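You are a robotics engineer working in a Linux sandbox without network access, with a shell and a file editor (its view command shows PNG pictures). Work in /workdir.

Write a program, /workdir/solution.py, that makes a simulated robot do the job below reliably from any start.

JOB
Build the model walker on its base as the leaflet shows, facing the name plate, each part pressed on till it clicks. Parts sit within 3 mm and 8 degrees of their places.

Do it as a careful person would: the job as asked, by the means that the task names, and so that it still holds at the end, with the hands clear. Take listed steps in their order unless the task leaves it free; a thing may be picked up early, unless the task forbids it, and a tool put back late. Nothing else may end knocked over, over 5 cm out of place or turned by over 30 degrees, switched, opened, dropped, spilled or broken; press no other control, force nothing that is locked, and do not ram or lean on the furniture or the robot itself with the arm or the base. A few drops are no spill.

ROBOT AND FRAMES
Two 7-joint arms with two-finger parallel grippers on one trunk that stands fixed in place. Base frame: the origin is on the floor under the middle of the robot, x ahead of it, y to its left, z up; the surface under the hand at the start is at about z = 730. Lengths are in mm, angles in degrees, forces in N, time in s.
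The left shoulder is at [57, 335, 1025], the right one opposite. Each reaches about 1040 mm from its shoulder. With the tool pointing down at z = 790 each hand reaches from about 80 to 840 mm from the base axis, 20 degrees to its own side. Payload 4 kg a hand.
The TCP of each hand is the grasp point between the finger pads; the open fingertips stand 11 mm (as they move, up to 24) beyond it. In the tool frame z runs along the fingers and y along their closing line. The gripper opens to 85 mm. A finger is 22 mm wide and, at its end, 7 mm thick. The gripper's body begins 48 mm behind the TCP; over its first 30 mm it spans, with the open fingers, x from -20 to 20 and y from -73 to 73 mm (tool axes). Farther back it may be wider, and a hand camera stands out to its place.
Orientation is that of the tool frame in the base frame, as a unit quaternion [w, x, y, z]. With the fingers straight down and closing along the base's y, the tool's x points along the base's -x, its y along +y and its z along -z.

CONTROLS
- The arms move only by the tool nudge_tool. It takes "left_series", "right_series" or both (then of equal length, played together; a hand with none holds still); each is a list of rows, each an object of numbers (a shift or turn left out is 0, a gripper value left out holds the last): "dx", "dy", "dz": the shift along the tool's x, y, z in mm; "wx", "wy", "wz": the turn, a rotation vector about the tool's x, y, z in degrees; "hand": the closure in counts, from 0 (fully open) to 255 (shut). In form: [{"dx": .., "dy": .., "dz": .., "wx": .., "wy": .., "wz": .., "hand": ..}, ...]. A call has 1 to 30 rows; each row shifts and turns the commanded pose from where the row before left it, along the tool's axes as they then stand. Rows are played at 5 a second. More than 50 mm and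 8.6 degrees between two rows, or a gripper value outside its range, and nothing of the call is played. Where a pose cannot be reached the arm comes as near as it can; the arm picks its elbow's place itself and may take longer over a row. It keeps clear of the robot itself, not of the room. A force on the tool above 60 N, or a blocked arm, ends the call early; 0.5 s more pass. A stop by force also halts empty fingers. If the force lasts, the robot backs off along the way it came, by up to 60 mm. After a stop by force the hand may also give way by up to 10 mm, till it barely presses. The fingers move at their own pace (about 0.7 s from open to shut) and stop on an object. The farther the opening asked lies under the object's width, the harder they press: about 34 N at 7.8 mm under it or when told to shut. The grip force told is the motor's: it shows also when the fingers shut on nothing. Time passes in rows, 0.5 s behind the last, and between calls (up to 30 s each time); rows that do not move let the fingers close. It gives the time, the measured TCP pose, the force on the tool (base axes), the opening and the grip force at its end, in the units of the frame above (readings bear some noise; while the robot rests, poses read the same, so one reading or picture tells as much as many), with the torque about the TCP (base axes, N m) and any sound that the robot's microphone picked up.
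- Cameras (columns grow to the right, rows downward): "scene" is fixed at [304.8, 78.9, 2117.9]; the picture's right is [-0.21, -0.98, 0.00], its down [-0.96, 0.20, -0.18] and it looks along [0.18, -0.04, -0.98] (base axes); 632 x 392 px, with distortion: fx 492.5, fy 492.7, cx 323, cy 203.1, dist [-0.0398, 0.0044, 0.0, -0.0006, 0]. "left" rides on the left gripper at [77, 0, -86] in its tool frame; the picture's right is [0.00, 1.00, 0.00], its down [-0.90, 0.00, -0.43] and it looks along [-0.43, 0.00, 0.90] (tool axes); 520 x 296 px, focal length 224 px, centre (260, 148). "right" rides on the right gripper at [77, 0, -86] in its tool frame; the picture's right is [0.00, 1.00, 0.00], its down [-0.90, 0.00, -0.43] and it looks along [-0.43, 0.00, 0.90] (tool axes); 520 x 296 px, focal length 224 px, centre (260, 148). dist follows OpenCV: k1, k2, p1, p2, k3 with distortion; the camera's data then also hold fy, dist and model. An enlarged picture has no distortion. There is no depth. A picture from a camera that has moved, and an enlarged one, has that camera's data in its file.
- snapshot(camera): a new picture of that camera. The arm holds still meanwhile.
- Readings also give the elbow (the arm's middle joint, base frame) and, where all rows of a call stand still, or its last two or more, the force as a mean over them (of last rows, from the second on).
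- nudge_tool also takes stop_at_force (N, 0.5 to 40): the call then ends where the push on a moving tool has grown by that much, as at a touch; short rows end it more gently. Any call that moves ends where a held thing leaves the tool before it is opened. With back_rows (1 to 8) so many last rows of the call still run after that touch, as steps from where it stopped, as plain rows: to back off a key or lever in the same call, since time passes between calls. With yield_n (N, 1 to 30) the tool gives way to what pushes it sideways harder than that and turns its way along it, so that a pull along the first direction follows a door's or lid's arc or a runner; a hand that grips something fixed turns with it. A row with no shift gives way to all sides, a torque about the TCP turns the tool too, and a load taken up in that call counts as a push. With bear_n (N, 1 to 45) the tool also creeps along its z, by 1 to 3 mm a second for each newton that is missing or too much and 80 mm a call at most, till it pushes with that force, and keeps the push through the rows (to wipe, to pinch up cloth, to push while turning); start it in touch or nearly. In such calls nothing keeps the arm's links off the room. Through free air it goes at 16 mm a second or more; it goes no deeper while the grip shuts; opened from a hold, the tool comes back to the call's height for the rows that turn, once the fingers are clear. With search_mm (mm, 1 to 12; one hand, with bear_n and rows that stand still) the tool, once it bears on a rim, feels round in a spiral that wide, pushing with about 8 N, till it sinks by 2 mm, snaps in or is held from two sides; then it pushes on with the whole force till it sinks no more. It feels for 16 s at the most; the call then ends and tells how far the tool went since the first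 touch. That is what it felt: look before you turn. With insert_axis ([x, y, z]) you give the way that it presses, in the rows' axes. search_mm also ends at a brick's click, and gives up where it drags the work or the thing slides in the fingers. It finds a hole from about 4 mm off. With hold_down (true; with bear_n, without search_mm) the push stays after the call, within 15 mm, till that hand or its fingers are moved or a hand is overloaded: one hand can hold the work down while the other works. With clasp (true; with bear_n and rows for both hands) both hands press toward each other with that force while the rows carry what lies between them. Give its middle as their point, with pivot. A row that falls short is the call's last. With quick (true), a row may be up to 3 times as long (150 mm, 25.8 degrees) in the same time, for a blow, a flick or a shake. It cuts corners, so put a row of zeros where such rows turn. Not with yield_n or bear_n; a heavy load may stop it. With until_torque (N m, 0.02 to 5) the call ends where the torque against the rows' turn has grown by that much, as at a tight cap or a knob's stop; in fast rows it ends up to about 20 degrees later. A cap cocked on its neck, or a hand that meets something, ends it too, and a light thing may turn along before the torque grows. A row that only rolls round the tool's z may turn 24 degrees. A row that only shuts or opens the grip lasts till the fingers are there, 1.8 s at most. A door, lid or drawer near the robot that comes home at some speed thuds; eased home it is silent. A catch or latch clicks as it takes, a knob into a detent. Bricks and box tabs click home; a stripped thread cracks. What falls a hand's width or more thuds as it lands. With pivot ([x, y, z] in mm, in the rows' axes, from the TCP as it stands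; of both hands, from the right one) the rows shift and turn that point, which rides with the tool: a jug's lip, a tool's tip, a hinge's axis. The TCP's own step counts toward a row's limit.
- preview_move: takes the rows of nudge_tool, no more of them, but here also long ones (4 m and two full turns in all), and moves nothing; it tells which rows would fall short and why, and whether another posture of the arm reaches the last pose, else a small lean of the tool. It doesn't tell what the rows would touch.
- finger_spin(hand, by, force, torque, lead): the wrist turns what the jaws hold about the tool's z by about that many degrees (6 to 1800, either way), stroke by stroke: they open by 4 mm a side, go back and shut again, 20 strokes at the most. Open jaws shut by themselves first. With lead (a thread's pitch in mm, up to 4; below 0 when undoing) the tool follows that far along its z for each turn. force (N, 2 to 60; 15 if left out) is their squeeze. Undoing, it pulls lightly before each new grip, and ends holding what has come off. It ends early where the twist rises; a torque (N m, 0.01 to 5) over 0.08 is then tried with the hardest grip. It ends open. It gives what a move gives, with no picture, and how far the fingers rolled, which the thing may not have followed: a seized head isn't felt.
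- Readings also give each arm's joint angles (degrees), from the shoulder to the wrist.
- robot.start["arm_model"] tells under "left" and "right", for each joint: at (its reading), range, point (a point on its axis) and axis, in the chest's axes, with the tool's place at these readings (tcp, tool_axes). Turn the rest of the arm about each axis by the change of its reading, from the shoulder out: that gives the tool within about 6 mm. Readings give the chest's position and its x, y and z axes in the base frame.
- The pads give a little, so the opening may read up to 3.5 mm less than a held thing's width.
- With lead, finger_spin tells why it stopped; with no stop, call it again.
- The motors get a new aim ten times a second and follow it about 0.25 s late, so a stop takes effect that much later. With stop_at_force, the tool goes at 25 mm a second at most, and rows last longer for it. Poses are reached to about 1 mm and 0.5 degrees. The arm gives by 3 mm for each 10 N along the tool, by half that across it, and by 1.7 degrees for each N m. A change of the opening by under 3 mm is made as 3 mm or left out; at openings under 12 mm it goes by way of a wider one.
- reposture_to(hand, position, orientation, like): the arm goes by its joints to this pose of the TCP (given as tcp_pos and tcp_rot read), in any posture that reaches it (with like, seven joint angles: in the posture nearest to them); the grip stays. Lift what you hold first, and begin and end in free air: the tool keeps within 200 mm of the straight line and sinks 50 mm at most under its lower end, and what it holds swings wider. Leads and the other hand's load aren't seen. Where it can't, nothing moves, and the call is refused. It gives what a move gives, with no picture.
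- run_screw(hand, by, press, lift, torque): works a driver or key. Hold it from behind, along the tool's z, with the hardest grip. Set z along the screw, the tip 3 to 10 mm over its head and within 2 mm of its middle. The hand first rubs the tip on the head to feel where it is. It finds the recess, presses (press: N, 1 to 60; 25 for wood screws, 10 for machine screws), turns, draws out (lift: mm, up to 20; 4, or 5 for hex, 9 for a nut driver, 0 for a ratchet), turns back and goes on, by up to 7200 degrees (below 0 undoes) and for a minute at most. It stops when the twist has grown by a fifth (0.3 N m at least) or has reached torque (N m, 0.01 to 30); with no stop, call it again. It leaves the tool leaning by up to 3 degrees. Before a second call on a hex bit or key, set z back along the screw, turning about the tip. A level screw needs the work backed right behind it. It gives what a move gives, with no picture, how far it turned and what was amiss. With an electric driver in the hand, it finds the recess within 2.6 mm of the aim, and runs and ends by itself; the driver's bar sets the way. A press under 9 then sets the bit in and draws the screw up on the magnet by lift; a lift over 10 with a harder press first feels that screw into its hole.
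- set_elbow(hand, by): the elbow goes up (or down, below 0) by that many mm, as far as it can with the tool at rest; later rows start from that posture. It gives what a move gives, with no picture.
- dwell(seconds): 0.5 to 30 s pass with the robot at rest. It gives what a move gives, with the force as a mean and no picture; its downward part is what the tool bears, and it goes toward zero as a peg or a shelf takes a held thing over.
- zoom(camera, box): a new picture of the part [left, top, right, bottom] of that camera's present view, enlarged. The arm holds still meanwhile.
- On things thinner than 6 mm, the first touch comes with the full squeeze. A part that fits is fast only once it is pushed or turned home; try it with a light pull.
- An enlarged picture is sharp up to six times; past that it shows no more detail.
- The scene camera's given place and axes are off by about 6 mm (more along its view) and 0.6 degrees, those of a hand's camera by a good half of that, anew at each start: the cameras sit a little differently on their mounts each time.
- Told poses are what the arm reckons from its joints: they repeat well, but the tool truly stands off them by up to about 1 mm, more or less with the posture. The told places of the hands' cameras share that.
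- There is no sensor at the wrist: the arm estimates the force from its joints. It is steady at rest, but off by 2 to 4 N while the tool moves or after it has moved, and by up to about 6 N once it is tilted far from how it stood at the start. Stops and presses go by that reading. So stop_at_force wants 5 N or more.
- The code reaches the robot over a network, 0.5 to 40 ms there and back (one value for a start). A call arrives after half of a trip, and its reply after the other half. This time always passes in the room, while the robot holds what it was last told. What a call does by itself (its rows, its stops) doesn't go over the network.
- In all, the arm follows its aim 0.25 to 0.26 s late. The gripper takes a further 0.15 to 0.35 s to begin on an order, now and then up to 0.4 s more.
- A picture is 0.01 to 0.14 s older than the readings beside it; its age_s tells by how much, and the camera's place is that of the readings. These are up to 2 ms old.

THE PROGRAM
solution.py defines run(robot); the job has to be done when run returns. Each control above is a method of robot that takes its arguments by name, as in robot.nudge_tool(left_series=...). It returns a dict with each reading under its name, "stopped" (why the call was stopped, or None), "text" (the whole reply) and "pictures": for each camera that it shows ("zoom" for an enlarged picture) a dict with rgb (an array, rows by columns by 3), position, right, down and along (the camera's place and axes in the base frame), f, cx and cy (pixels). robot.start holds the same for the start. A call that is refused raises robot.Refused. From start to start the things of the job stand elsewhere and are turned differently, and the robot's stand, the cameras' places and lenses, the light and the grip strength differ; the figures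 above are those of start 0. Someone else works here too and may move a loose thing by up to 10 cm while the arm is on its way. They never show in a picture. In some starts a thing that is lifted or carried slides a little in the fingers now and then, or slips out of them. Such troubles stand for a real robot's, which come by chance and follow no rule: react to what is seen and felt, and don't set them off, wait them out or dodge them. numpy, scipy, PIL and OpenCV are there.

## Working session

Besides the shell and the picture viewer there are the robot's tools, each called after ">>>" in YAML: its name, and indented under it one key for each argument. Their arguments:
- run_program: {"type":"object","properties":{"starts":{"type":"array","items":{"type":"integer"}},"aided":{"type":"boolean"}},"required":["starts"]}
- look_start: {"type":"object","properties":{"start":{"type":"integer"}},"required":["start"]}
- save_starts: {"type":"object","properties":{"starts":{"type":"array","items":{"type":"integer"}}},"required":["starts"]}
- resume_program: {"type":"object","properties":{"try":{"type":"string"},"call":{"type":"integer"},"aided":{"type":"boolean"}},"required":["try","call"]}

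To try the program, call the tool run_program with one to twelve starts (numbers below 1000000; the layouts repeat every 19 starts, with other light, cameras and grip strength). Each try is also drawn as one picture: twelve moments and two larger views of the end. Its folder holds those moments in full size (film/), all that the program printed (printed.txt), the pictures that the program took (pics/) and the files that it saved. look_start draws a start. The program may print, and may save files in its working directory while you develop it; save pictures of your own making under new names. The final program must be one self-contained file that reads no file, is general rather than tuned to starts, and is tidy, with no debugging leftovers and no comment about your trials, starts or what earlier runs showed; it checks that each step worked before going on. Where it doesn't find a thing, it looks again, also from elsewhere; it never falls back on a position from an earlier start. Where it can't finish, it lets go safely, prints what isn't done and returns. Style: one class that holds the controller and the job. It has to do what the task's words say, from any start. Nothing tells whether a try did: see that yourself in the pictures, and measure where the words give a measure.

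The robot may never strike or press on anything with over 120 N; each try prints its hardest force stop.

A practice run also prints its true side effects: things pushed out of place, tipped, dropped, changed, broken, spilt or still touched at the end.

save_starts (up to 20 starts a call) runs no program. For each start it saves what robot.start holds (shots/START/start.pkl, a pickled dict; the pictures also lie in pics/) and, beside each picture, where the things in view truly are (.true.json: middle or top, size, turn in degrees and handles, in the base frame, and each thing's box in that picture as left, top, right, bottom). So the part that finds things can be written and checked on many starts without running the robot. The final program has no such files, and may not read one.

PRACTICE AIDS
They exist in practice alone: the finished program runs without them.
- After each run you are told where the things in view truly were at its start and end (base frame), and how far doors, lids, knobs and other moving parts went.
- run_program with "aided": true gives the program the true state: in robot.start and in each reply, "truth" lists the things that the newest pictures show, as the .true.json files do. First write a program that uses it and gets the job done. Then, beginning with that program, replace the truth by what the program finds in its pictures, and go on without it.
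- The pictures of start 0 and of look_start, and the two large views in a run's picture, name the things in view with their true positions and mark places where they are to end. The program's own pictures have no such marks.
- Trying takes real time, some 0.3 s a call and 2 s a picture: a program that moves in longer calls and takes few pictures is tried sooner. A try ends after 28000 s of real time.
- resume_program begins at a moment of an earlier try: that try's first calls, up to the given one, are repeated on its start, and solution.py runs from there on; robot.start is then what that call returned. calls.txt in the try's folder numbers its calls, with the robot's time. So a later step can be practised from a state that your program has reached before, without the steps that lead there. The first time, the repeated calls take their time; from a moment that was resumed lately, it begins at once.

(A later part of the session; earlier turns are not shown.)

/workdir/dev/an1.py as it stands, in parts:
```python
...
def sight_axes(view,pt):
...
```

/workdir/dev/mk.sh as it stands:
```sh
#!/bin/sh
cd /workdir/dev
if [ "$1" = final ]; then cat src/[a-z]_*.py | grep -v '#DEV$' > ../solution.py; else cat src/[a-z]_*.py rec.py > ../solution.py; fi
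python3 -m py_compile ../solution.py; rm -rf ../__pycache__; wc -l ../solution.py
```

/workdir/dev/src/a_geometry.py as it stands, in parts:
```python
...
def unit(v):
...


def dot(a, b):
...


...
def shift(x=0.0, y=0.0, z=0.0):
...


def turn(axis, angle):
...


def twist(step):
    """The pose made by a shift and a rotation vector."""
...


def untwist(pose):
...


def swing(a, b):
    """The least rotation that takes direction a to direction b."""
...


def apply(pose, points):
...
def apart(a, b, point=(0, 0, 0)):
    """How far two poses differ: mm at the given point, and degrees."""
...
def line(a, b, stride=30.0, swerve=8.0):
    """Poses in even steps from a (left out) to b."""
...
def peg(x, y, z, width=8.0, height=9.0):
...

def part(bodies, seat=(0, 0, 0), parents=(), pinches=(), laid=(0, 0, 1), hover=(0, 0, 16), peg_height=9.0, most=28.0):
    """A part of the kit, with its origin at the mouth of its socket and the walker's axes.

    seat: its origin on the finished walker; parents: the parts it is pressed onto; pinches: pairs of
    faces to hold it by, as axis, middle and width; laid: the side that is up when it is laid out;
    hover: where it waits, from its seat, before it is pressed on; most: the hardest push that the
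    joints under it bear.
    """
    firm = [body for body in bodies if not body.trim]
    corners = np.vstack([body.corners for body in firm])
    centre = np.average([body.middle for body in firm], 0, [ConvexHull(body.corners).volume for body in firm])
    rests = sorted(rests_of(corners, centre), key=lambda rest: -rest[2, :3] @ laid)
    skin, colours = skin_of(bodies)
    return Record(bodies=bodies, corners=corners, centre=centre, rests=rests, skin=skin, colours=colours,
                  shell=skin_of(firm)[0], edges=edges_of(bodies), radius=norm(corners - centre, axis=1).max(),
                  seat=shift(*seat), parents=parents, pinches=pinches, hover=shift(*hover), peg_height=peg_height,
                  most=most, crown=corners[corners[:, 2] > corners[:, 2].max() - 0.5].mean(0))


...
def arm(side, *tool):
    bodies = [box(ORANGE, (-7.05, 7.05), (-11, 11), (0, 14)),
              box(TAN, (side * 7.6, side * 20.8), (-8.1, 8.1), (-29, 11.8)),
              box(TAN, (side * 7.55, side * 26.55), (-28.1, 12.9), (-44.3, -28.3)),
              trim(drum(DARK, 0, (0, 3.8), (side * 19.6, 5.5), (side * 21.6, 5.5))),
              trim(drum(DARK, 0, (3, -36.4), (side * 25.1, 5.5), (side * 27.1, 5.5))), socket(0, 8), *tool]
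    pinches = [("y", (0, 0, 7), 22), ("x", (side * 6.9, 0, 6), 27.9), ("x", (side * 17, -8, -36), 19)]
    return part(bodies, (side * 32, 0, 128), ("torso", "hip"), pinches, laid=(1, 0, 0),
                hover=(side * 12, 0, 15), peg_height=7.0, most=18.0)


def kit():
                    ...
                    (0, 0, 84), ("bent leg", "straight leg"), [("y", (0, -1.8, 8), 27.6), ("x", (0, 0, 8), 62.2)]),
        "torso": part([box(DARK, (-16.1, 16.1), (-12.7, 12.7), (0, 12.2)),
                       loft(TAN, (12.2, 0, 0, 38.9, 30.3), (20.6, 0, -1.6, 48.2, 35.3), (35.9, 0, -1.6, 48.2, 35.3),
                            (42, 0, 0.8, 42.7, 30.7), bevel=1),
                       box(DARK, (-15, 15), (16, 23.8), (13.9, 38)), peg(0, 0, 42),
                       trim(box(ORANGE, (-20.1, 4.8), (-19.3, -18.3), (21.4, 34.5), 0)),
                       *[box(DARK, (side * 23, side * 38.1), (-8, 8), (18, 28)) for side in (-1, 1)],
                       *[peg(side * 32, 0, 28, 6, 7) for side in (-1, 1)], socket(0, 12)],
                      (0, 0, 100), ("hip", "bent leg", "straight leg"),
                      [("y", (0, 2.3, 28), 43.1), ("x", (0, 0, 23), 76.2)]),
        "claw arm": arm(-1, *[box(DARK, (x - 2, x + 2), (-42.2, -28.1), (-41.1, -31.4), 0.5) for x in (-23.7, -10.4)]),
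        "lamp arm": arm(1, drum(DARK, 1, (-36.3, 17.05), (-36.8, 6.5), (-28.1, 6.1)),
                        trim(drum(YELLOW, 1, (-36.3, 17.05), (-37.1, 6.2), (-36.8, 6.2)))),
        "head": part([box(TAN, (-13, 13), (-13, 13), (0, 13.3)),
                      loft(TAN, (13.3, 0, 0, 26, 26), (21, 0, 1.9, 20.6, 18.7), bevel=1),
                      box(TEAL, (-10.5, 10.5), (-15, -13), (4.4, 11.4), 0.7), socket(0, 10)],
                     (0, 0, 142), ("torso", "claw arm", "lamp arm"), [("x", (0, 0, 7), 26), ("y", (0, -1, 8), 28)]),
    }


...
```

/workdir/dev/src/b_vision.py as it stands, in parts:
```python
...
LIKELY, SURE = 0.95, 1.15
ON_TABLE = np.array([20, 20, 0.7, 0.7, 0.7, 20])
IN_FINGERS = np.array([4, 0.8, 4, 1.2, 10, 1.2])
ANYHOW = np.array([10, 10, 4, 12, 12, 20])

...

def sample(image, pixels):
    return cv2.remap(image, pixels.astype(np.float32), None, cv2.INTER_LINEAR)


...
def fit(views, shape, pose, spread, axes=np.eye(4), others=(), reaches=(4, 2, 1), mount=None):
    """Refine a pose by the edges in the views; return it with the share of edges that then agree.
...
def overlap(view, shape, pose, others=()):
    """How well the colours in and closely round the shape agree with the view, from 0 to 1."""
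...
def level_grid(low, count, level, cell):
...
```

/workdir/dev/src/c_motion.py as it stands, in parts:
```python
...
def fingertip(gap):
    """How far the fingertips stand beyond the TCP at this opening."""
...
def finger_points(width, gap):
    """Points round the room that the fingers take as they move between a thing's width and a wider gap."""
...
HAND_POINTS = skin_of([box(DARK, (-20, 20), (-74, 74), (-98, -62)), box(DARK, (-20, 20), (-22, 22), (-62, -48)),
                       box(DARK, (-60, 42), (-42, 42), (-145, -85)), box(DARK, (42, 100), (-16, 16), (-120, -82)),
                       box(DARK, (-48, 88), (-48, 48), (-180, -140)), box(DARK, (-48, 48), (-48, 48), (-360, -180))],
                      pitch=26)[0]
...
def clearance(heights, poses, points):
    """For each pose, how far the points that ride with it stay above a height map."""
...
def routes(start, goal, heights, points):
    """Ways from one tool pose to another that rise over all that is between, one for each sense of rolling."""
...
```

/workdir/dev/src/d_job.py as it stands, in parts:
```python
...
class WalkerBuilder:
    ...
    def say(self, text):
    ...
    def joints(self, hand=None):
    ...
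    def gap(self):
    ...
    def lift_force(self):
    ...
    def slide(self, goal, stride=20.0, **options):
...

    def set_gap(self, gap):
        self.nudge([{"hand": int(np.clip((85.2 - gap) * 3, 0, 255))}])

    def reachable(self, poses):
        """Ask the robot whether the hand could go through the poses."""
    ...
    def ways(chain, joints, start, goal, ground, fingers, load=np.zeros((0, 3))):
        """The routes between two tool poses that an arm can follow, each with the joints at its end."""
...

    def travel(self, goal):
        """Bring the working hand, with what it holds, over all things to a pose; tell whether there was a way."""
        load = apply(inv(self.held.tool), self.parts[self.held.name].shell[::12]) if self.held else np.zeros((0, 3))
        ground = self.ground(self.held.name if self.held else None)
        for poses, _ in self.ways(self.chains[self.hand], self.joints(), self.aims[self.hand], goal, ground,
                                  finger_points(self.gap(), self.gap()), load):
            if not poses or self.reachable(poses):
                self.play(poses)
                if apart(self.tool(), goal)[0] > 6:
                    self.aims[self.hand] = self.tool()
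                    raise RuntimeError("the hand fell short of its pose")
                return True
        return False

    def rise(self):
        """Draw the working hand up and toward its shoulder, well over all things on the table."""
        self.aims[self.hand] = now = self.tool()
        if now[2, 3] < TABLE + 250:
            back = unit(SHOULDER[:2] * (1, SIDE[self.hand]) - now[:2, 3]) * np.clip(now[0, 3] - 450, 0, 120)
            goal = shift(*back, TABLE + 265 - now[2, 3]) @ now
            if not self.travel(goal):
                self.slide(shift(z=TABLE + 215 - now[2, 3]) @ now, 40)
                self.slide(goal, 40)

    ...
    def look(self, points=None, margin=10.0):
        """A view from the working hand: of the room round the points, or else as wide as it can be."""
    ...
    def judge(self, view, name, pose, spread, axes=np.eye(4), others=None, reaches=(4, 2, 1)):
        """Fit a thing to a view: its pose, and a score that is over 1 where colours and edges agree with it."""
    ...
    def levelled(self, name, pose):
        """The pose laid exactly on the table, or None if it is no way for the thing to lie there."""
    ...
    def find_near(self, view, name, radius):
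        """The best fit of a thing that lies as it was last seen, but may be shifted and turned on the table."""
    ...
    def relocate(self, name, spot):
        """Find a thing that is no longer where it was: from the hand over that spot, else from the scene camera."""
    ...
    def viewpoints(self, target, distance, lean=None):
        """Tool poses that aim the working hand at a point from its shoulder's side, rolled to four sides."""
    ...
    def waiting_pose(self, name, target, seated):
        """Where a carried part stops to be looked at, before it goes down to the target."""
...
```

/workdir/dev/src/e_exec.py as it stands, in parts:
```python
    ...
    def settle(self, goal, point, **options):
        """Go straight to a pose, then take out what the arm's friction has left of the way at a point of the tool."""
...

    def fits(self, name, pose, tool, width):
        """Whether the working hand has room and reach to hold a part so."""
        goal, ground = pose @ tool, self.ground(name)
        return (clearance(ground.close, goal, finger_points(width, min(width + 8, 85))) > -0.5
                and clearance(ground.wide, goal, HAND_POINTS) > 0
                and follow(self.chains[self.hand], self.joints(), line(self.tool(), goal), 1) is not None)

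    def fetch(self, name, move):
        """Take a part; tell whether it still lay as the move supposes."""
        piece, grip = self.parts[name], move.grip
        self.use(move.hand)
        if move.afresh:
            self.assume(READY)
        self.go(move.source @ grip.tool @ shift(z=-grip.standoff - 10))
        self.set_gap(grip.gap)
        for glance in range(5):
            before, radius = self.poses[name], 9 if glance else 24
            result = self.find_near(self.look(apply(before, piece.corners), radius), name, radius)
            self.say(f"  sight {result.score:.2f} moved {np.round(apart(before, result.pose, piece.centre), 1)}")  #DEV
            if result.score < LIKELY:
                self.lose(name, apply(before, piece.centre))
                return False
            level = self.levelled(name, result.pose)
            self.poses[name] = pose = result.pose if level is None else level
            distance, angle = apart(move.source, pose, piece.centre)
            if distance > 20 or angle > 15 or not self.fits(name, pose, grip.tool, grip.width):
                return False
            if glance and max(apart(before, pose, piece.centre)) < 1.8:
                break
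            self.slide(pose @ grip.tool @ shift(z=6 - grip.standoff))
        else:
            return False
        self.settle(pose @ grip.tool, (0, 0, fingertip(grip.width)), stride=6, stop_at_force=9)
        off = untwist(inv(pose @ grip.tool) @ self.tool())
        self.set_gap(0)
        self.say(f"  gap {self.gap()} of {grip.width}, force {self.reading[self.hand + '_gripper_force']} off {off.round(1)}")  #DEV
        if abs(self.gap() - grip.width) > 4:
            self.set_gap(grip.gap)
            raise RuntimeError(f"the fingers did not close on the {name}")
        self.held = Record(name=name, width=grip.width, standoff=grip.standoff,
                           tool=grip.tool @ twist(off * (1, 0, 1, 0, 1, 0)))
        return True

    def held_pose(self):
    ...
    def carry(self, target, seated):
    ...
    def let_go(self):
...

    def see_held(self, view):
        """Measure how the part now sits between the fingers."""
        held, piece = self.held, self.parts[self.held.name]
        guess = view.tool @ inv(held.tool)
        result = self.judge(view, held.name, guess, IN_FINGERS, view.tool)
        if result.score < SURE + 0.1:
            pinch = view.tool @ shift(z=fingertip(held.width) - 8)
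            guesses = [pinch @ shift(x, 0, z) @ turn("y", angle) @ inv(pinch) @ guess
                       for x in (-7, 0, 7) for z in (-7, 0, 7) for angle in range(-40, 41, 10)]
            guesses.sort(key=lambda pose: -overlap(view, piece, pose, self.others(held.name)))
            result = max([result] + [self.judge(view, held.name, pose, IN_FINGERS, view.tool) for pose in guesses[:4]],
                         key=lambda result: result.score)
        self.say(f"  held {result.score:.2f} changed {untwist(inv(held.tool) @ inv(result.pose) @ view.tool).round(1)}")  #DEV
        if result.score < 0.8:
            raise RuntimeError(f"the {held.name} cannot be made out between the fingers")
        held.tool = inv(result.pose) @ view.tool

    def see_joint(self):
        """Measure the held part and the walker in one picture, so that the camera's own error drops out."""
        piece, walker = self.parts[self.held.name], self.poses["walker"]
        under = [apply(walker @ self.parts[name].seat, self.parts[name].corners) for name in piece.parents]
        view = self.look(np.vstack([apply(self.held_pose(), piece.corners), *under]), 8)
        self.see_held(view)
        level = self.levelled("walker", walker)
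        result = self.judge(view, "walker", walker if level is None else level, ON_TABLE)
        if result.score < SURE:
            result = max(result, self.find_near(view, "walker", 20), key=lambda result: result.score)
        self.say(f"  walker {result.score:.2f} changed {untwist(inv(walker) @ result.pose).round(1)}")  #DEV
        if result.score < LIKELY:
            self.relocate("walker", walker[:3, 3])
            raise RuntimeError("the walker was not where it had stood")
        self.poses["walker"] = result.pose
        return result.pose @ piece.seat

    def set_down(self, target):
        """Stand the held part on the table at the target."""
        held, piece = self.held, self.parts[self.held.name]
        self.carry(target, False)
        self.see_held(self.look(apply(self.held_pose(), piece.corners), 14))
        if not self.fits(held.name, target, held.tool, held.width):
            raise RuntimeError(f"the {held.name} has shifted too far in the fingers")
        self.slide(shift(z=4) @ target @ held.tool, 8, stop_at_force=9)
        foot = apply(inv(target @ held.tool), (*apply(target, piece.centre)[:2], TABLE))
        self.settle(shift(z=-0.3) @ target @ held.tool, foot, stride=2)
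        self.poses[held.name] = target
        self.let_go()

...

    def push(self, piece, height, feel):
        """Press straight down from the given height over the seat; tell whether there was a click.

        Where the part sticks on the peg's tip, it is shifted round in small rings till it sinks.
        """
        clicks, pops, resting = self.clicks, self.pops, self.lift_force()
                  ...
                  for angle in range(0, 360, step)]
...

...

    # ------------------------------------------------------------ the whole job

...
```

```bash
cd /workdir/dev && rm -rf src_v2 && cp -r src src_v2 && python3 - <<'EOF'
import re
def sub(f,a,b,n=1):
    p='src/'+f; s=open(p).read(); assert s.count(a)>=1,(f,a); open(p,'w').write(s.replace(a,b) if n==0 else s.replace(a,b,n))
def between(f,start,end,new):
    p='src/'+f; s=open(p).read(); i=s.index(start); j=s.index(end,i); open(p,'w').write(s[:i]+new+s[j:])
A,B,C,D,E='a_geometry.py','b_vision.py','c_motion.py','d_job.py','e_exec.py'
# kit: true parents and neighbours
sub(A,'''def part(bodies, seat=(0, 0, 0), parents=(), pinches=(), laid=(0, 0, 1), hover=(0, 0, 16), peg_height=9.0, most=28.0):''',
'''def part(bodies, seat=(0, 0, 0), parents=(), pinches=(), beside=(), laid=(0, 0, 1), hover=(0, 0, 16), peg_height=9.0,
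         most=26.0):''')
sub(A,'''faces to hold it by, as axis, middle and width; laid: the side that is up when it is laid out;
    hover: where it waits, from its seat, before it is pressed on; most: the hardest push that the
    joints under it bear.''','''faces to hold it by, as axis, middle and width; beside: other parts to keep in view at its joint;
    laid: the side that is up when it is laid out; hover: where it waits, from its seat, before it is
    pressed on; most: the hardest push that the joints under it bear.''')
sub(A,'''seat=shift(*seat), parents=parents, pinches=pinches, hover=shift(*hover), peg_height=peg_height,
                  most=most, crown''','''seat=shift(*seat), parents=parents, pinches=pinches, beside=beside, hover=shift(*hover),
                  peg_height=peg_height, most=most,
                  crown''')
sub(A,'''("torso", "hip"), pinches, laid''','''("torso",), pinches, ("hip",), laid''')
sub(A,'''(0, 0, 100), ("hip", "bent leg", "straight leg"),
                      [("y", (0, 2.3, 28), 43.1), ("x", (0, 0, 23), 76.2)]),''','''(0, 0, 100), ("hip",), [("y", (0, 2.3, 28), 43.1), ("x", (0, 0, 23), 76.2)],
                      ("bent leg", "straight leg")),''')
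sub(A,'''(0, 0, 142), ("torso", "claw arm", "lamp arm"), [("x", (0, 0, 7), 26), ("y", (0, -1, 8), 28)]),''',
'''(0, 0, 142), ("torso",), [("x", (0, 0, 7), 26), ("y", (0, -1, 8), 28)],
                     ("claw arm", "lamp arm")),''')
sub(B,'''ANYHOW = ''','''HELD_FAST = np.array([3, 3, 0.02, 0.05, 0.05, 0.1])
IN_JOINT = np.array([3, 3, 0.02, 1, 1, 1])
ANYHOW = ''')
sub(B,'''def sample(image''','''def sight_axes(view, point):
    """Axes whose z runs along the line of sight to a point."""
    return swing((0, 0, 1), unit(point - view.pose[:3, 3]))


def sample(image''')
# travel: fall back on the robot's own word
between(D,'''    def travel(self, goal):''','''    def rise(self):''','''    def travel(self, goal):
        """Bring the working hand, with what it holds, over all things to a pose; tell whether there was a way."""
        load = apply(inv(self.held.tool), self.parts[self.held.name].shell[::12]) if self.held else np.zeros((0, 3))
        ground, start = self.ground(self.held.name if self.held else None), self.aims[self.hand]
        fingers = finger_points(self.gap(), self.gap())
        choices = [poses for poses, _ in
                   self.ways(self.chains[self.hand], self.joints(), start, goal, ground, fingers, load)]
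        if self.held and not choices:
            choices = routes(start, goal, ground.wide, np.vstack([HAND_POINTS, fingers[::2], load]))
        for poses in choices:
            if not poses or self.reachable(poses):
                self.play(poses)
                if apart(self.tool(), goal)[0] > 8:
                    self.aims[self.hand] = self.tool()
                    raise RuntimeError("the hand fell short of its pose")
                return True
        return False

''')
sub(D,'''    def set_gap(self, gap):''','''    def steer(self, goal):
        """Go to a near pose in free air, and learn how far pushing has made the robot's aim drift."""
        self.slide(goal)
        self.aims[self.hand] = goal @ twist(0.6 * np.clip(untwist(inv(goal) @ self.tool()), -3, 3))

    def set_gap(self, gap):''')
between(E,'''    def fits(self''','''    def fetch(self''','''    def has_room(self, name, goal, width):
        """Whether the working hand has room round a part at this tool pose."""
        ground = self.ground(name)
        return (clearance(ground.close, goal, finger_points(width, min(width + 8, 85))) > -0.5
                and clearance(ground.wide, goal, HAND_POINTS) > 0)

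    def check_place(self, target):
        """Make sure that the held part, as it now sits in the fingers, can be brought to the target."""
        held = self.held
        distance, angle = apart(held.planned, held.tool)
        if (distance > 2.5 or angle > 4) and not self.has_room(held.name, target @ held.tool, held.width):
            raise RuntimeError(f"the {held.name} has shifted too far in the fingers")
        if not self.reachable(line(self.aims[self.hand], shift(z=-4) @ target @ held.tool)):
            raise RuntimeError(f"the arm does not reach the place for the {held.name}")

''')
sub(E,'''            if distance > 20 or angle > 15 or not self.fits(name, pose, grip.tool, grip.width):
                return False
''','''            if distance > 20 or angle > 15 or not self.has_room(name, pose @ grip.tool, grip.width):
                return False
''')
sub(E,'''        else:
            return False
        self.settle(pose''','''        else:
            return False
        if not self.reachable(line(self.aims[self.hand], pose @ grip.tool)):
            return False
        self.settle(pose''')
sub(E,'''standoff=grip.standoff,
                           tool=''','''standoff=grip.standoff, planned=grip.tool,
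                           tool=''')
between(E,'''    def see_held(self''','''    def set_down(self''','''    def see_held(self, view):
        """Measure how the part sits between the fingers. It counts as having slid only where that fits clearly better."""
        held, piece = self.held, self.parts[self.held.name]
        guess, pinch = view.tool @ inv(held.tool), view.tool @ shift(z=fingertip(held.width) - 8)

        def slid(x, z, angle):
            return pinch @ shift(x, 0, z) @ turn("y", angle) @ inv(pinch) @ guess

        def best_of(poses):
            return max((self.judge(view, held.name, pose, IN_FINGERS, view.tool) for pose in poses),
                       key=lambda result: result.score)

        fast = self.judge(view, held.name, guess, HELD_FAST, sight_axes(view, apply(guess, piece.centre)))
        loose = best_of(slid(0, 0, angle) for angle in (-8, -4, 0, 4, 8))
        if loose.score < SURE + 0.1:
            poses = [slid(x, z, angle) for x in (-7, 0, 7) for z in (-7, 0, 7) for angle in range(-42, 43, 6)]
            poses.sort(key=lambda pose: -overlap(view, piece, pose, self.others(held.name)))
            loose = best_of([loose.pose, *poses[:5]])
        result = loose if loose.score > fast.score + 0.05 else fast
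        self.say(f"  held {fast.score:.2f} {loose.score:.2f} changed {untwist(inv(held.tool) @ inv(result.pose) @ view.tool).round(1)}")  #DEV
        if result.score < 0.8:
            raise RuntimeError(f"the {held.name} cannot be made out between the fingers")
        held.tool = inv(result.pose) @ view.tool

    def see_play(self, view, name, point):
        """How far a point of a mounted part lies off its place on the walker, by the play in the joints."""
        piece, walker = self.parts[name], self.poses["walker"]
        others = [(self.parts[other], walker @ self.parts[other].seat) for other in self.built if other != name]
        due = walker @ piece.seat
        pose, agree = fit([view], piece, due, IN_JOINT, sight_axes(view, apply(due, piece.centre)),
                          others + self.others("walker"), (3, 2, 1))
        return (apply(pose, point) - apply(due, point)) * (agree > 0.5)

    def see_joint(self):
        """Measure the held part and its seat in one picture, so that the camera's own error drops out."""
        piece, walker = self.parts[self.held.name], self.poses["walker"]
        around = [apply(walker @ self.parts[name].seat, self.parts[name].corners)
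                  for name in piece.parents + piece.beside]
        view = self.look(np.vstack([apply(self.held_pose(), piece.corners), *around]), 8)
        self.see_held(view)
        level = self.levelled("walker", walker)
        result = self.judge(view, "walker", walker if level is None else level, ON_TABLE)
        if result.score < SURE:
            result = max(result, self.find_near(view, "walker", 20), key=lambda result: result.score)
        self.say(f"  walker {result.score:.2f} changed {untwist(inv(walker) @ result.pose).round(1)}")  #DEV
        if result.score < LIKELY:
            self.relocate("walker", walker[:3, 3])
            raise RuntimeError("the walker was not where it had stood")
        self.poses["walker"] = result.pose
        play = [self.see_play(view, name, (inv(self.parts[name].seat) @ piece.seat)[:3, 3])
                for name in piece.parents if name != "base"]
        self.say(f"  play {np.round(play, 1).tolist()}")  #DEV
        return shift(*np.mean(play or [np.zeros(3)], 0)) @ result.pose @ piece.seat

''')
sub(E,'''        if not self.fits(held.name, target, held.tool, held.width):
            raise RuntimeError(f"the {held.name} has shifted too far in the fingers")
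''','''        self.check_place(target)
''')
between(E,'''    def push(self''','''    # ------------------------------------------------------------ the whole job''','''    def push(self, piece, height):
        """Press straight down from this height over the seat, ease off, and tell what stopped the part."""
        clicks, pops, resting = self.clicks, self.pops, self.lift_force()
        heights, floor, outcome = [np.inf, np.inf, np.inf, height], self.tool()[2, 3] - height, None
        trace = ""  #DEV
        while outcome is None:
            near_limit = self.lift_force() - resting > piece.most - 3
            self.play([shift(z=-1 if near_limit else -2) @ self.aims[self.hand]])
            heights.append(self.tool()[2, 3] - floor)
            trace += f" {heights[-1]:.1f}/{self.lift_force() - resting:.0f}"  #DEV
            if self.pops > pops:
                outcome = "pop"
            elif self.clicks > clicks:
                outcome = "click"
            elif heights[-1] > piece.peg_height - 3.5 and heights[-4] - heights[-1] < 0.8:
                outcome = "tip"
            elif self.lift_force() - resting > piece.most or heights[-1] < -4 or len(heights) > 32:
                outcome = "jam"
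        self.say(f"  push{trace} {outcome}")  #DEV
        self.slide(shift(z=0.5) @ self.tool(), 6)
        return outcome

    def press(self, seat):
        """Push the held part onto its peg. Where it lands on the tip, it is lifted and tried on the next likeliest spot."""
        piece = self.parts[self.held.name]
        spots = level_grid((-4, -4), (17, 17), 0, 0.5).reshape(-1, 3)
        belief, catches = np.exp(-dot(spots, spots) / 4), norm(spots[:, None] - spots, axis=2) < 1.2
        for attempt in range(9):
            if attempt:
                self.steer(shift(z=3) @ self.tool())
            aside = spots[(catches @ belief).argmax()]
            for height in piece.peg_height + np.array([3.2, 2.2, 1.2]):
                self.steer(shift(*aside[:2], height) @ seat @ self.held.tool)
            air = (self.held_pose() - seat)[:3, 3]  #DEV
            outcome = self.push(piece, (self.held_pose() - seat)[2, 3])
            landed = (self.held_pose() - seat)[:3, 3] * (1, 1, 0)
            self.say(f"  aside {aside[:2]} air {air.round(1)} landed {landed[:2].round(1)}")  #DEV
            if outcome != "tip":
                break
            belief = belief * np.where(norm(spots - landed, axis=1) < 1.2, 0.15, 1)
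        return outcome

    def tamp(self, name):
        """Push with the shut fingertips on top of a part that stands on its peg; tell whether it clicked home."""
        piece = self.parts[name]
        crown, ground = apply(self.poses["walker"] @ piece.seat, piece.crown), self.ground(None)
        self.set_gap(0)
        for lean in (0, 12, 24):
            for goal in self.viewpoints(crown, fingertip(0), lean):
                if clearance(ground.wide, goal, HAND_POINTS) > 3 and self.travel(shift(z=18) @ goal):
                    outcome = self.push(piece, 18)
                    self.slide(shift(z=25) @ self.aims[self.hand])
                    return outcome == "click"
        return False

    def mount(self, name):
        """Press the held part onto the walker."""
        held, piece = self.held, self.parts[name]
        for _ in range(4):
            expected = self.poses["walker"] @ piece.seat
            self.carry(expected, True)
            seat = self.see_joint()
            if apart(seat, expected)[0] > 8:
                continue
            self.check_place(seat)
            self.slide(seat @ piece.hover @ held.tool, 10, stop_at_force=9)
            self.slide(shift(z=piece.peg_height + 4.5) @ seat @ held.tool, 5)
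            outcome = self.press(self.see_joint())
            if outcome == "click":
                self.let_go()
                return
            if outcome == "jam":
                before, seat = held.tool, self.see_joint()
                off = untwist(inv(seat) @ self.held_pose())
                self.say(f"  no click, off {off.round(1)}")  #DEV
                if norm(off[:2]) < 2 and off[2] < piece.peg_height - 3 and max(apart(before, held.tool)) > 2.5:
                    self.poses[name] = self.held_pose()
                    self.let_go()
                    if not self.tamp(name):
                        raise RuntimeError(f"the {name} stands on its peg but does not click")
                    return
            self.slide(shift(z=piece.peg_height + 7) @ self.aims[self.hand], 4)
            self.slide(self.waiting_pose(name, seat, True) @ held.tool, 8)
            if outcome == "pop":
                break
        raise RuntimeError(f"the {name} does not go onto its peg")

''')
EOF
./mk.sh
```

```text
1561 ../solution.py
```

>>> run_program:
  starts: [8,9,10,11,12,13]
  aided: true

```text
start 8: the program ran to its end; ended at 526 s after 412 calls; force stops 0; side effects: none; picture: runs/018_start8/film.png
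truly, at the start (base frame, mm): model base middle [591.0, 95.0, 741.0], turned -57.0 degrees; bent model leg middle [534.0, -61.0, 740.0], turned 160.0 degrees; straight model leg middle [748.0, 213.0, 740.0], turned 61.0 degrees; model hip block middle [418.0, -158.0, 742.0], turned -103.0 degrees; model torso middle [731.0, -173.0, 755.0], turned -57.0 degrees; claw arm middle [627.0, -238.0, 745.0], turned -125.0 degrees; lamp arm middle [753.0, 59.0, 742.0], turned -35.0 degrees; model head middle [449.0, 21.0, 740.0], turned 157.0 degrees; blue patch lead middle [454.0, 286.0, 733.0]; blue plug middle [546.0, 307.0, 736.0], turned -90.0 degrees; yellow patch lead middle [454.0, 378.0, 733.0]; blue plug middle [546.0, 265.0, 736.0], turned -90.0 degrees; yellow plug middle [546.0, 357.0, 736.0], turned -90.0 degrees; yellow plug middle [546.0, 399.0, 736.0], turned -90.0 degrees; white plug middle [546.0, 449.0, 736.0], turned -90.0 degrees; white patch lead middle [455.0, 471.0, 733.0]
truly, at the end (base frame, mm): model base middle [591.0, 96.0, 741.0], turned -58.0 degrees; bent model leg middle [570.0, 107.0, 784.0], turned -58.0 degrees; straight model leg middle [611.0, 83.0, 784.0], turned -58.0 degrees; model hip block middle [591.0, 94.0, 827.0], turned -58.0 degrees; model torso middle [594.0, 97.0, 856.0], turned -57.0 degrees; claw arm middle [557.0, 123.0, 844.0], turned -57.0 degrees; lamp arm middle [605.0, 53.0, 843.0], turned -57.0 degrees; model head middle [591.0, 94.0, 883.0], turned -57.0 degrees; d piano key middle [459.0, -450.0, 738.0], turned -89.0 degrees; high c piano key middle [459.0, -502.0, 738.0], turned -87.0 degrees; white patch lead middle [455.0, 471.0, 733.0]; a piano key middle [459.0, -398.0, 738.0], turned -92.0 degrees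; f piano key middle [459.0, -554.0, 738.0], turned -92.0 degrees; yellow patch lead middle [454.0, 378.0, 733.0]; black piano key middle [477.0, -346.0, 744.0], turned -93.0 degrees; white plug middle [546.0, 491.0, 736.0], turned -90.0 degrees
 526.0 s  the walker is built
 bent 0.5,1.0,0.4/0/1 stra 0.6,-0.1,0.4/0/0 hip 1.7,0.7,0.5/0/0 tors 0.7,0.8,0.5/1/0 claw 1.1,0.1,1.2/1/2 lamp 1.9,1.2,0.2/1/1 head 1.7,-0.1,0.5/1/1

start 9: the program ran to its end; ended at 2 s after 1 calls; force stops 0; side effects: none; picture: runs/018_start9/film.png
truly, at the start (base frame, mm): model base middle [649.0, 1.0, 741.0], turned 89.0 degrees; bent model leg middle [478.0, -88.0, 740.0], turned 151.0 degrees; straight model leg middle [543.0, 177.0, 740.0], turned 171.0 degrees; model hip block middle [380.0, 189.0, 742.0], turned -94.0 degrees; model torso middle [693.0, -259.0, 755.0], turned 53.0 degrees; claw arm middle [432.0, -216.0, 745.0], turned 168.0 degrees; lamp arm middle [482.0, -4.0, 742.0], turned 170.0 degrees; model head middle [762.0, 163.0, 740.0], turned -136.0 degrees; blue plug middle [546.0, 265.0, 736.0], turned -90.0 degrees; blue patch lead middle [454.0, 286.0, 733.0]; blue plug middle [546.0, 307.0, 736.0], turned -90.0 degrees; yellow plug middle [546.0, 357.0, 736.0], turned -90.0 degrees; black piano key middle [478.0, -346.0, 744.0], turned -93.0 degrees; yellow patch lead middle [454.0, 378.0, 733.0]; yellow plug middle [546.0, 399.0, 736.0], turned -90.0 degrees; black piano key middle [638.0, -331.0, 744.0], turned -93.0 degrees
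truly, at the end (base frame, mm): model base middle [649.0, 1.0, 741.0], turned 89.0 degrees; bent model leg middle [478.0, -88.0, 740.0], turned 151.0 degrees; straight model leg middle [543.0, 177.0, 740.0], turned 171.0 degrees; model hip block middle [380.0, 189.0, 742.0], turned -94.0 degrees; model torso middle [693.0, -259.0, 755.0], turned 53.0 degrees; claw arm middle [432.0, -216.0, 745.0], turned 168.0 degrees; lamp arm middle [482.0, -4.0, 742.0], turned 170.0 degrees; model head middle [762.0, 163.0, 740.0], turned -136.0 degrees; blue plug middle [546.0, 265.0, 736.0], turned -90.0 degrees; blue patch lead middle [454.0, 286.0, 733.0]; blue plug middle [546.0, 307.0, 736.0], turned -90.0 degrees; yellow plug middle [546.0, 357.0, 736.0], turned -90.0 degrees; black piano key middle [478.0, -346.0, 744.0], turned -93.0 degrees; yellow patch lead middle [454.0, 378.0, 733.0]; yellow plug middle [546.0, 399.0, 736.0], turned -90.0 degrees; black piano key middle [638.0, -331.0, 744.0], turned -93.0 degrees
le "solution.py", line 1499, in attempt
    step(*arguments)
    ~~~~^^^^^^^^^^^^
  File "solution.py", line 1450, in prepare
    self.use(None)
    ~~~~~~~~^^^^^^
  File "solution.py", line 851, in use
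    self.assume(np.r_[PARKED[:6], np.clip(self.joints()[6], -120, 120)])
    ~~~~~~~~~~~^^^^^^^^^^^^^^^^^^^^^^^^^^^^^^^^^^^^^^^^^^^^^^^^^^^^^^^^^
  File "solution.py", line 838, in assume
    self.rise()
    ~~~~~~~~~^^
  File "solution.py", line 832, in rise
    if not self.travel(goal):
           ~~~~~~~~~~~^^^^^^
  File "solution.py", line 811, in travel
    ground, start = self.ground(self.held.name if self.held else None), self.aims[self.hand]
                    ~~~~~~~~~~~^^^^^^^^^^^^^^^^^^^^^^^^^^^^^^^^^^^^^^^
  File "solution.py", line 1050, in ground
    walker = apply(self.poses["walker"], self.shapes["walker"].shell)
                   ~~~~~~~~~~^^^^^^^^^^
KeyError: 'walker'

 bent -71.0,182.4,-43.6/62/94 stra 153.1,98.9,-43.6/82/94 hip 183.3,274.0,-84.5/177/0 tors -259.2,-50.8,-100.5/-36/0 claw -178.7,227.8,-97.8/79/99 lamp -49.9,179.0,-100.8/81/72 head 163.9,-109.2,-142.5/135/0

start 10: the program ran to its end; ended at 521 s after 427 calls; force stops 0; side effects: none; picture: runs/018_start10/film.png
truly, at the start (base frame, mm): model base middle [673.0, 186.0, 741.0], turned -123.0 degrees; bent model leg middle [547.0, -165.0, 740.0], turned -99.0 degrees; straight model leg middle [736.0, 37.0, 740.0], turned -121.0 degrees; model hip block middle [730.0, -76.0, 742.0], turned -179.0 degrees; model torso middle [671.0, -149.0, 755.0], turned -90.0 degrees; claw arm middle [542.0, -32.0, 745.0], turned 116.0 degrees; lamp arm middle [495.0, 109.0, 742.0], turned 85.0 degrees; model head middle [437.0, 209.0, 740.0], turned 132.0 degrees; blue patch lead middle [504.0, 336.0, 733.0]; black piano key middle [528.0, -296.0, 744.0], turned -93.0 degrees; blue plug middle [596.0, 315.0, 736.0], turned -90.0 degrees; blue plug middle [596.0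, 357.0, 736.0], turned -90.0 degrees; a piano key middle [509.0, -348.0, 738.0], turned -92.0 degrees; yellow patch lead middle [504.0, 428.0, 733.0]; yellow plug middle [596.0, 407.0, 736.0], turned -90.0 degrees; yellow plug middle [596.0, 449.0, 736.0], turned -90.0 degrees
truly, at the end (base frame, mm): model base middle [673.0, 186.0, 741.0], turned -124.0 degrees; bent model leg middle [674.0, 211.0, 784.0], turned -123.0 degrees; straight model leg middle [670.0, 163.0, 783.0], turned -125.0 degrees; model hip block middle [672.0, 188.0, 826.0], turned -124.0 degrees; model torso middle [676.0, 185.0, 855.0], turned -124.0 degrees; claw arm middle [686.0, 230.0, 844.0], turned -124.0 degrees; lamp arm middle [640.0, 158.0, 844.0], turned -125.0 degrees; model head middle [673.0, 187.0, 883.0], turned -124.0 degrees; f piano key middle [509.0, -504.0, 738.0], turned -92.0 degrees; high c piano key middle [509.0, -452.0, 738.0], turned -87.0 degrees; d piano key middle [509.0, -400.0, 738.0], turned -89.0 degrees; yellow patch lead middle [504.0, 428.0, 733.0]; white patch lead middle [504.0, 521.0, 733.0]; low c piano key middle [509.0, -556.0, 738.0], turned -87.0 degrees; a piano key middle [509.0, -348.0, 738.0], turned -92.0 degrees; blue patch lead middle [504.0, 336.0, 733.0]
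 365.9 s  trouble: the lamp arm has shifted too far in the fingers
 463.8 s  trouble: the move was stopped in row 1 (left hand): the arm was blocked (hand on something outside);
 521.1 s  the walker is built
 bent -0.3,-0.2,0.4/1/0 stra -0.3,0.2,-0.6/-1/0 hip -1.1,-0.1,-0.5/0/0 tors -0.8,0.8,-0.5/0/0 claw -1.7,0.8,1.2/0/2 lamp -0.4,0.4,1.2/-1/1 head -0.8,0.4,0.5/0/0

start 11: the program ran to its end; ended at 529 s after 448 calls; force stops 0; side effects: none; picture: runs/018_start11/film.png
truly, at the start (base frame, mm): model base middle [716.0, 32.0, 741.0], turned -79.0 degrees; bent model leg middle [719.0, -121.0, 740.0], turned -170.0 degrees; straight model leg middle [458.0, 127.0, 740.0], turned 55.0 degrees; model hip block middle [536.0, 5.0, 742.0], turned -145.0 degrees; model torso middle [536.0, -111.0, 755.0], turned 82.0 degrees; claw arm middle [652.0, -308.0, 745.0], turned -120.0 degrees; lamp arm middle [554.0, 125.0, 742.0], turned -165.0 degrees; model head middle [672.0, -230.0, 740.0], turned -5.0 degrees; blue patch lead middle [504.0, 236.0, 733.0]; yellow patch lead middle [504.0, 328.0, 733.0]; blue plug middle [596.0, 257.0, 736.0], turned -90.0 degrees; yellow plug middle [596.0, 307.0, 736.0], turned -90.0 degrees; blue plug middle [596.0, 215.0, 736.0], turned -90.0 degrees; yellow plug middle [596.0, 349.0, 736.0], turned -90.0 degrees; white patch lead middle [504.0, 421.0, 733.0]; white plug middle [596.0, 399.0, 736.0], turned -90.0 degrees
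truly, at the end (base frame, mm): model base middle [716.0, 32.0, 741.0], turned -79.0 degrees; bent model leg middle [700.0, 50.0, 784.0], turned -79.0 degrees; straight model leg middle [730.0, 13.0, 783.0], turned -80.0 degrees; model hip block middle [716.0, 32.0, 827.0], turned -80.0 degrees; model torso middle [721.0, 33.0, 856.0], turned -80.0 degrees; claw arm middle [696.0, 70.0, 844.0], turned -78.0 degrees; lamp arm middle [714.0, -11.0, 844.0], turned -79.0 degrees; model head middle [718.0, 33.0, 883.0], turned -80.0 degrees; a piano key middle [509.0, -448.0, 738.0], turned -92.0 degrees; d piano key middle [509.0, -500.0, 738.0], turned -89.0 degrees; white patch lead middle [504.0, 421.0, 733.0]; black piano key middle [528.0, -396.0, 744.0], turned -93.0 degrees; high c piano key middle [509.0, -552.0, 738.0], turned -87.0 degrees; f piano key middle [509.0, -604.0, 738.0], turned -92.0 degrees; yellow patch lead middle [504.0, 328.0, 733.0]; white plug middle [596.0, 441.0, 736.0], turned -90.0 degrees
 427.1 s  trouble: the lamp arm has shifted too far in the fingers
 529.0 s  the walker is built
 bent 0.3,0.7,0.4/0/1 stra 0.3,-0.1,-0.6/-1/0 hip 0.0,1.8,0.5/-1/2 tors -0.0,2.8,0.5/-1/2 claw 0.9,2.3,1.2/1/2 lamp -0.2,1.9,1.2/0/2 head -0.6,3.2,0.5/-1/1

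start 12: the program ran to its end; ended at 565 s after 524 calls; force stops 0; side effects: none; picture: runs/018_start12/film.png
truly, at the start (base frame, mm): model base middle [732.0, 77.0, 741.0], turned 88.0 degrees; bent model leg middle [552.0, -180.0, 740.0], turned -176.0 degrees; straight model leg middle [577.0, 177.0, 740.0], turned -165.0 degrees; model hip block middle [534.0, -35.0, 742.0], turned 122.0 degrees; model torso middle [688.0, -96.0, 755.0], turned -43.0 degrees; claw arm middle [436.0, 167.0, 745.0], turned 1.0 degrees; lamp arm middle [610.0, 266.0, 742.0], turned 159.0 degrees; model head middle [519.0, 271.0, 740.0], turned 147.0 degrees; black piano key middle [527.0, -246.0, 744.0], turned -93.0 degrees; blue patch lead middle [504.0, 386.0, 733.0]; black piano key middle [687.0, -231.0, 744.0], turned -93.0 degrees; a piano key middle [509.0, -298.0, 738.0], turned -92.0 degrees; blue plug middle [596.0, 365.0, 736.0], turned -90.0 degrees; black piano key middle [677.0, -273.0, 744.0], turned -86.0 degrees; blue plug middle [596.0, 407.0, 736.0], turned -90.0 degrees; yellow patch lead middle [504.0, 478.0, 733.0]
truly, at the end (base frame, mm): model base middle [734.0, 76.0, 741.0], turned 88.0 degrees; bent model leg middle [746.0, 54.0, 784.0], turned 88.0 degrees; straight model leg middle [726.0, 97.0, 784.0], turned 87.0 degrees; model hip block middle [737.0, 76.0, 827.0], turned 85.0 degrees; model torso middle [734.0, 76.0, 856.0], turned 85.0 degrees; claw arm middle [746.0, 33.0, 843.0], turned 83.0 degrees; lamp arm middle [751.0, 117.0, 843.0], turned 87.0 degrees; model head middle [738.0, 76.0, 883.0], turned 86.0 degrees; f piano key middle [509.0, -454.0, 738.0], turned -92.0 degrees; low c piano key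 middle [509.0, -506.0, 738.0], turned -87.0 degrees; yellow patch lead middle [504.0, 478.0, 733.0]; high c piano key middle [509.0, -402.0, 738.0], turned -87.0 degrees; blue patch lead middle [504.0, 386.0, 733.0]; white patch lead middle [505.0, 571.0, 733.0]; d piano key middle [509.0, -350.0, 738.0], turned -89.0 degrees; yellow plug middle [596.0, 457.0, 736.0], turned -90.0 degrees
 182.2 s  trouble: the hip slipped out of the fingers
 183.1 s  looking for the hip
 522.7 s  trouble: the hand fell short of its pose
 564.7 s  the walker is built
 bent -0.6,0.2,0.4/0/0 stra -0.3,-1.5,0.4/-1/2 hip 0.1,-1.2,0.5/-3/2 tors 0.0,-2.2,0.5/-3/2 claw -0.5,1.2,0.2/-5/3 lamp -0.5,-3.5,0.2/-1/3 head 0.1,-3.0,0.5/-2/0

start 13: the program ran to its end; ended at 650 s after 461 calls; force stops 0; side effects: none; picture: runs/018_start13/film.png
truly, at the start (base frame, mm): model base middle [576.0, 201.0, 741.0], turned 100.0 degrees; bent model leg middle [570.0, -91.0, 740.0], turned 139.0 degrees; straight model leg middle [766.0, 161.0, 740.0], turned 52.0 degrees; model hip block middle [833.0, 45.0, 742.0], turned 125.0 degrees; model torso middle [772.0, -182.0, 755.0], turned 152.0 degrees; claw arm middle [418.0, 176.0, 745.0], turned -158.0 degrees; lamp arm middle [610.0, 29.0, 742.0], turned -14.0 degrees; model head middle [531.0, 27.0, 740.0], turned -42.0 degrees; blue patch lead middle [504.0, 336.0, 733.0]; yellow patch lead middle [504.0, 428.0, 733.0]; blue plug middle [596.0, 357.0, 736.0], turned -90.0 degrees; blue plug middle [596.0, 315.0, 736.0], turned -90.0 degrees; yellow plug middle [596.0, 407.0, 736.0], turned -90.0 degrees; yellow plug middle [596.0, 449.0, 736.0], turned -90.0 degrees; white patch lead middle [505.0, 521.0, 733.0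]; white plug middle [596.0, 499.0, 736.0], turned -90.0 degrees
truly, at the end (base frame, mm): model base middle [577.0, 201.0, 741.0], turned 100.0 degrees; bent model leg middle [593.0, 182.0, 784.0], turned 99.0 degrees; straight model leg middle [563.0, 220.0, 784.0], turned 99.0 degrees; model hip block middle [579.0, 201.0, 827.0], turned 99.0 degrees; model torso middle [574.0, 201.0, 856.0], turned 98.0 degrees; claw arm middle [597.0, 162.0, 843.0], turned 100.0 degrees; lamp arm middle [582.0, 244.0, 843.0], turned 99.0 degrees; model head middle [578.0, 201.0, 883.0], turned 100.0 degrees; f piano key middle [509.0, -504.0, 738.0], turned -92.0 degrees; high c piano key middle [509.0, -452.0, 738.0], turned -87.0 degrees; d piano key middle [509.0, -400.0, 738.0], turned -89.0 degrees; yellow patch lead middle [504.0, 428.0, 733.0]; low c piano key middle [509.0, -556.0, 738.0], turned -87.0 degrees; white patch lead middle [505.0, 521.0, 733.0]; a piano key middle [509.0, -348.0, 738.0], turned -92.0 degrees; blue patch lead middle [504.0, 336.0, 733.0]
 317.2 s  looking for the claw arm
 403.4 s  looking for the claw arm
 578.6 s  trouble: the lamp arm has shifted too far in the fingers
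 650.2 s  the walker is built
 bent -0.5,0.5,0.4/-1/0 stra 0.1,0.3,0.4/-1/0 hip -0.3,-0.2,0.5/-1/0 tors 0.5,0.7,0.5/-2/0 claw 0.1,1.7,0.2/0/1 lamp -0.5,-0.3,0.2/-1/1 head -0.2,0.0,0.5/0/1
```

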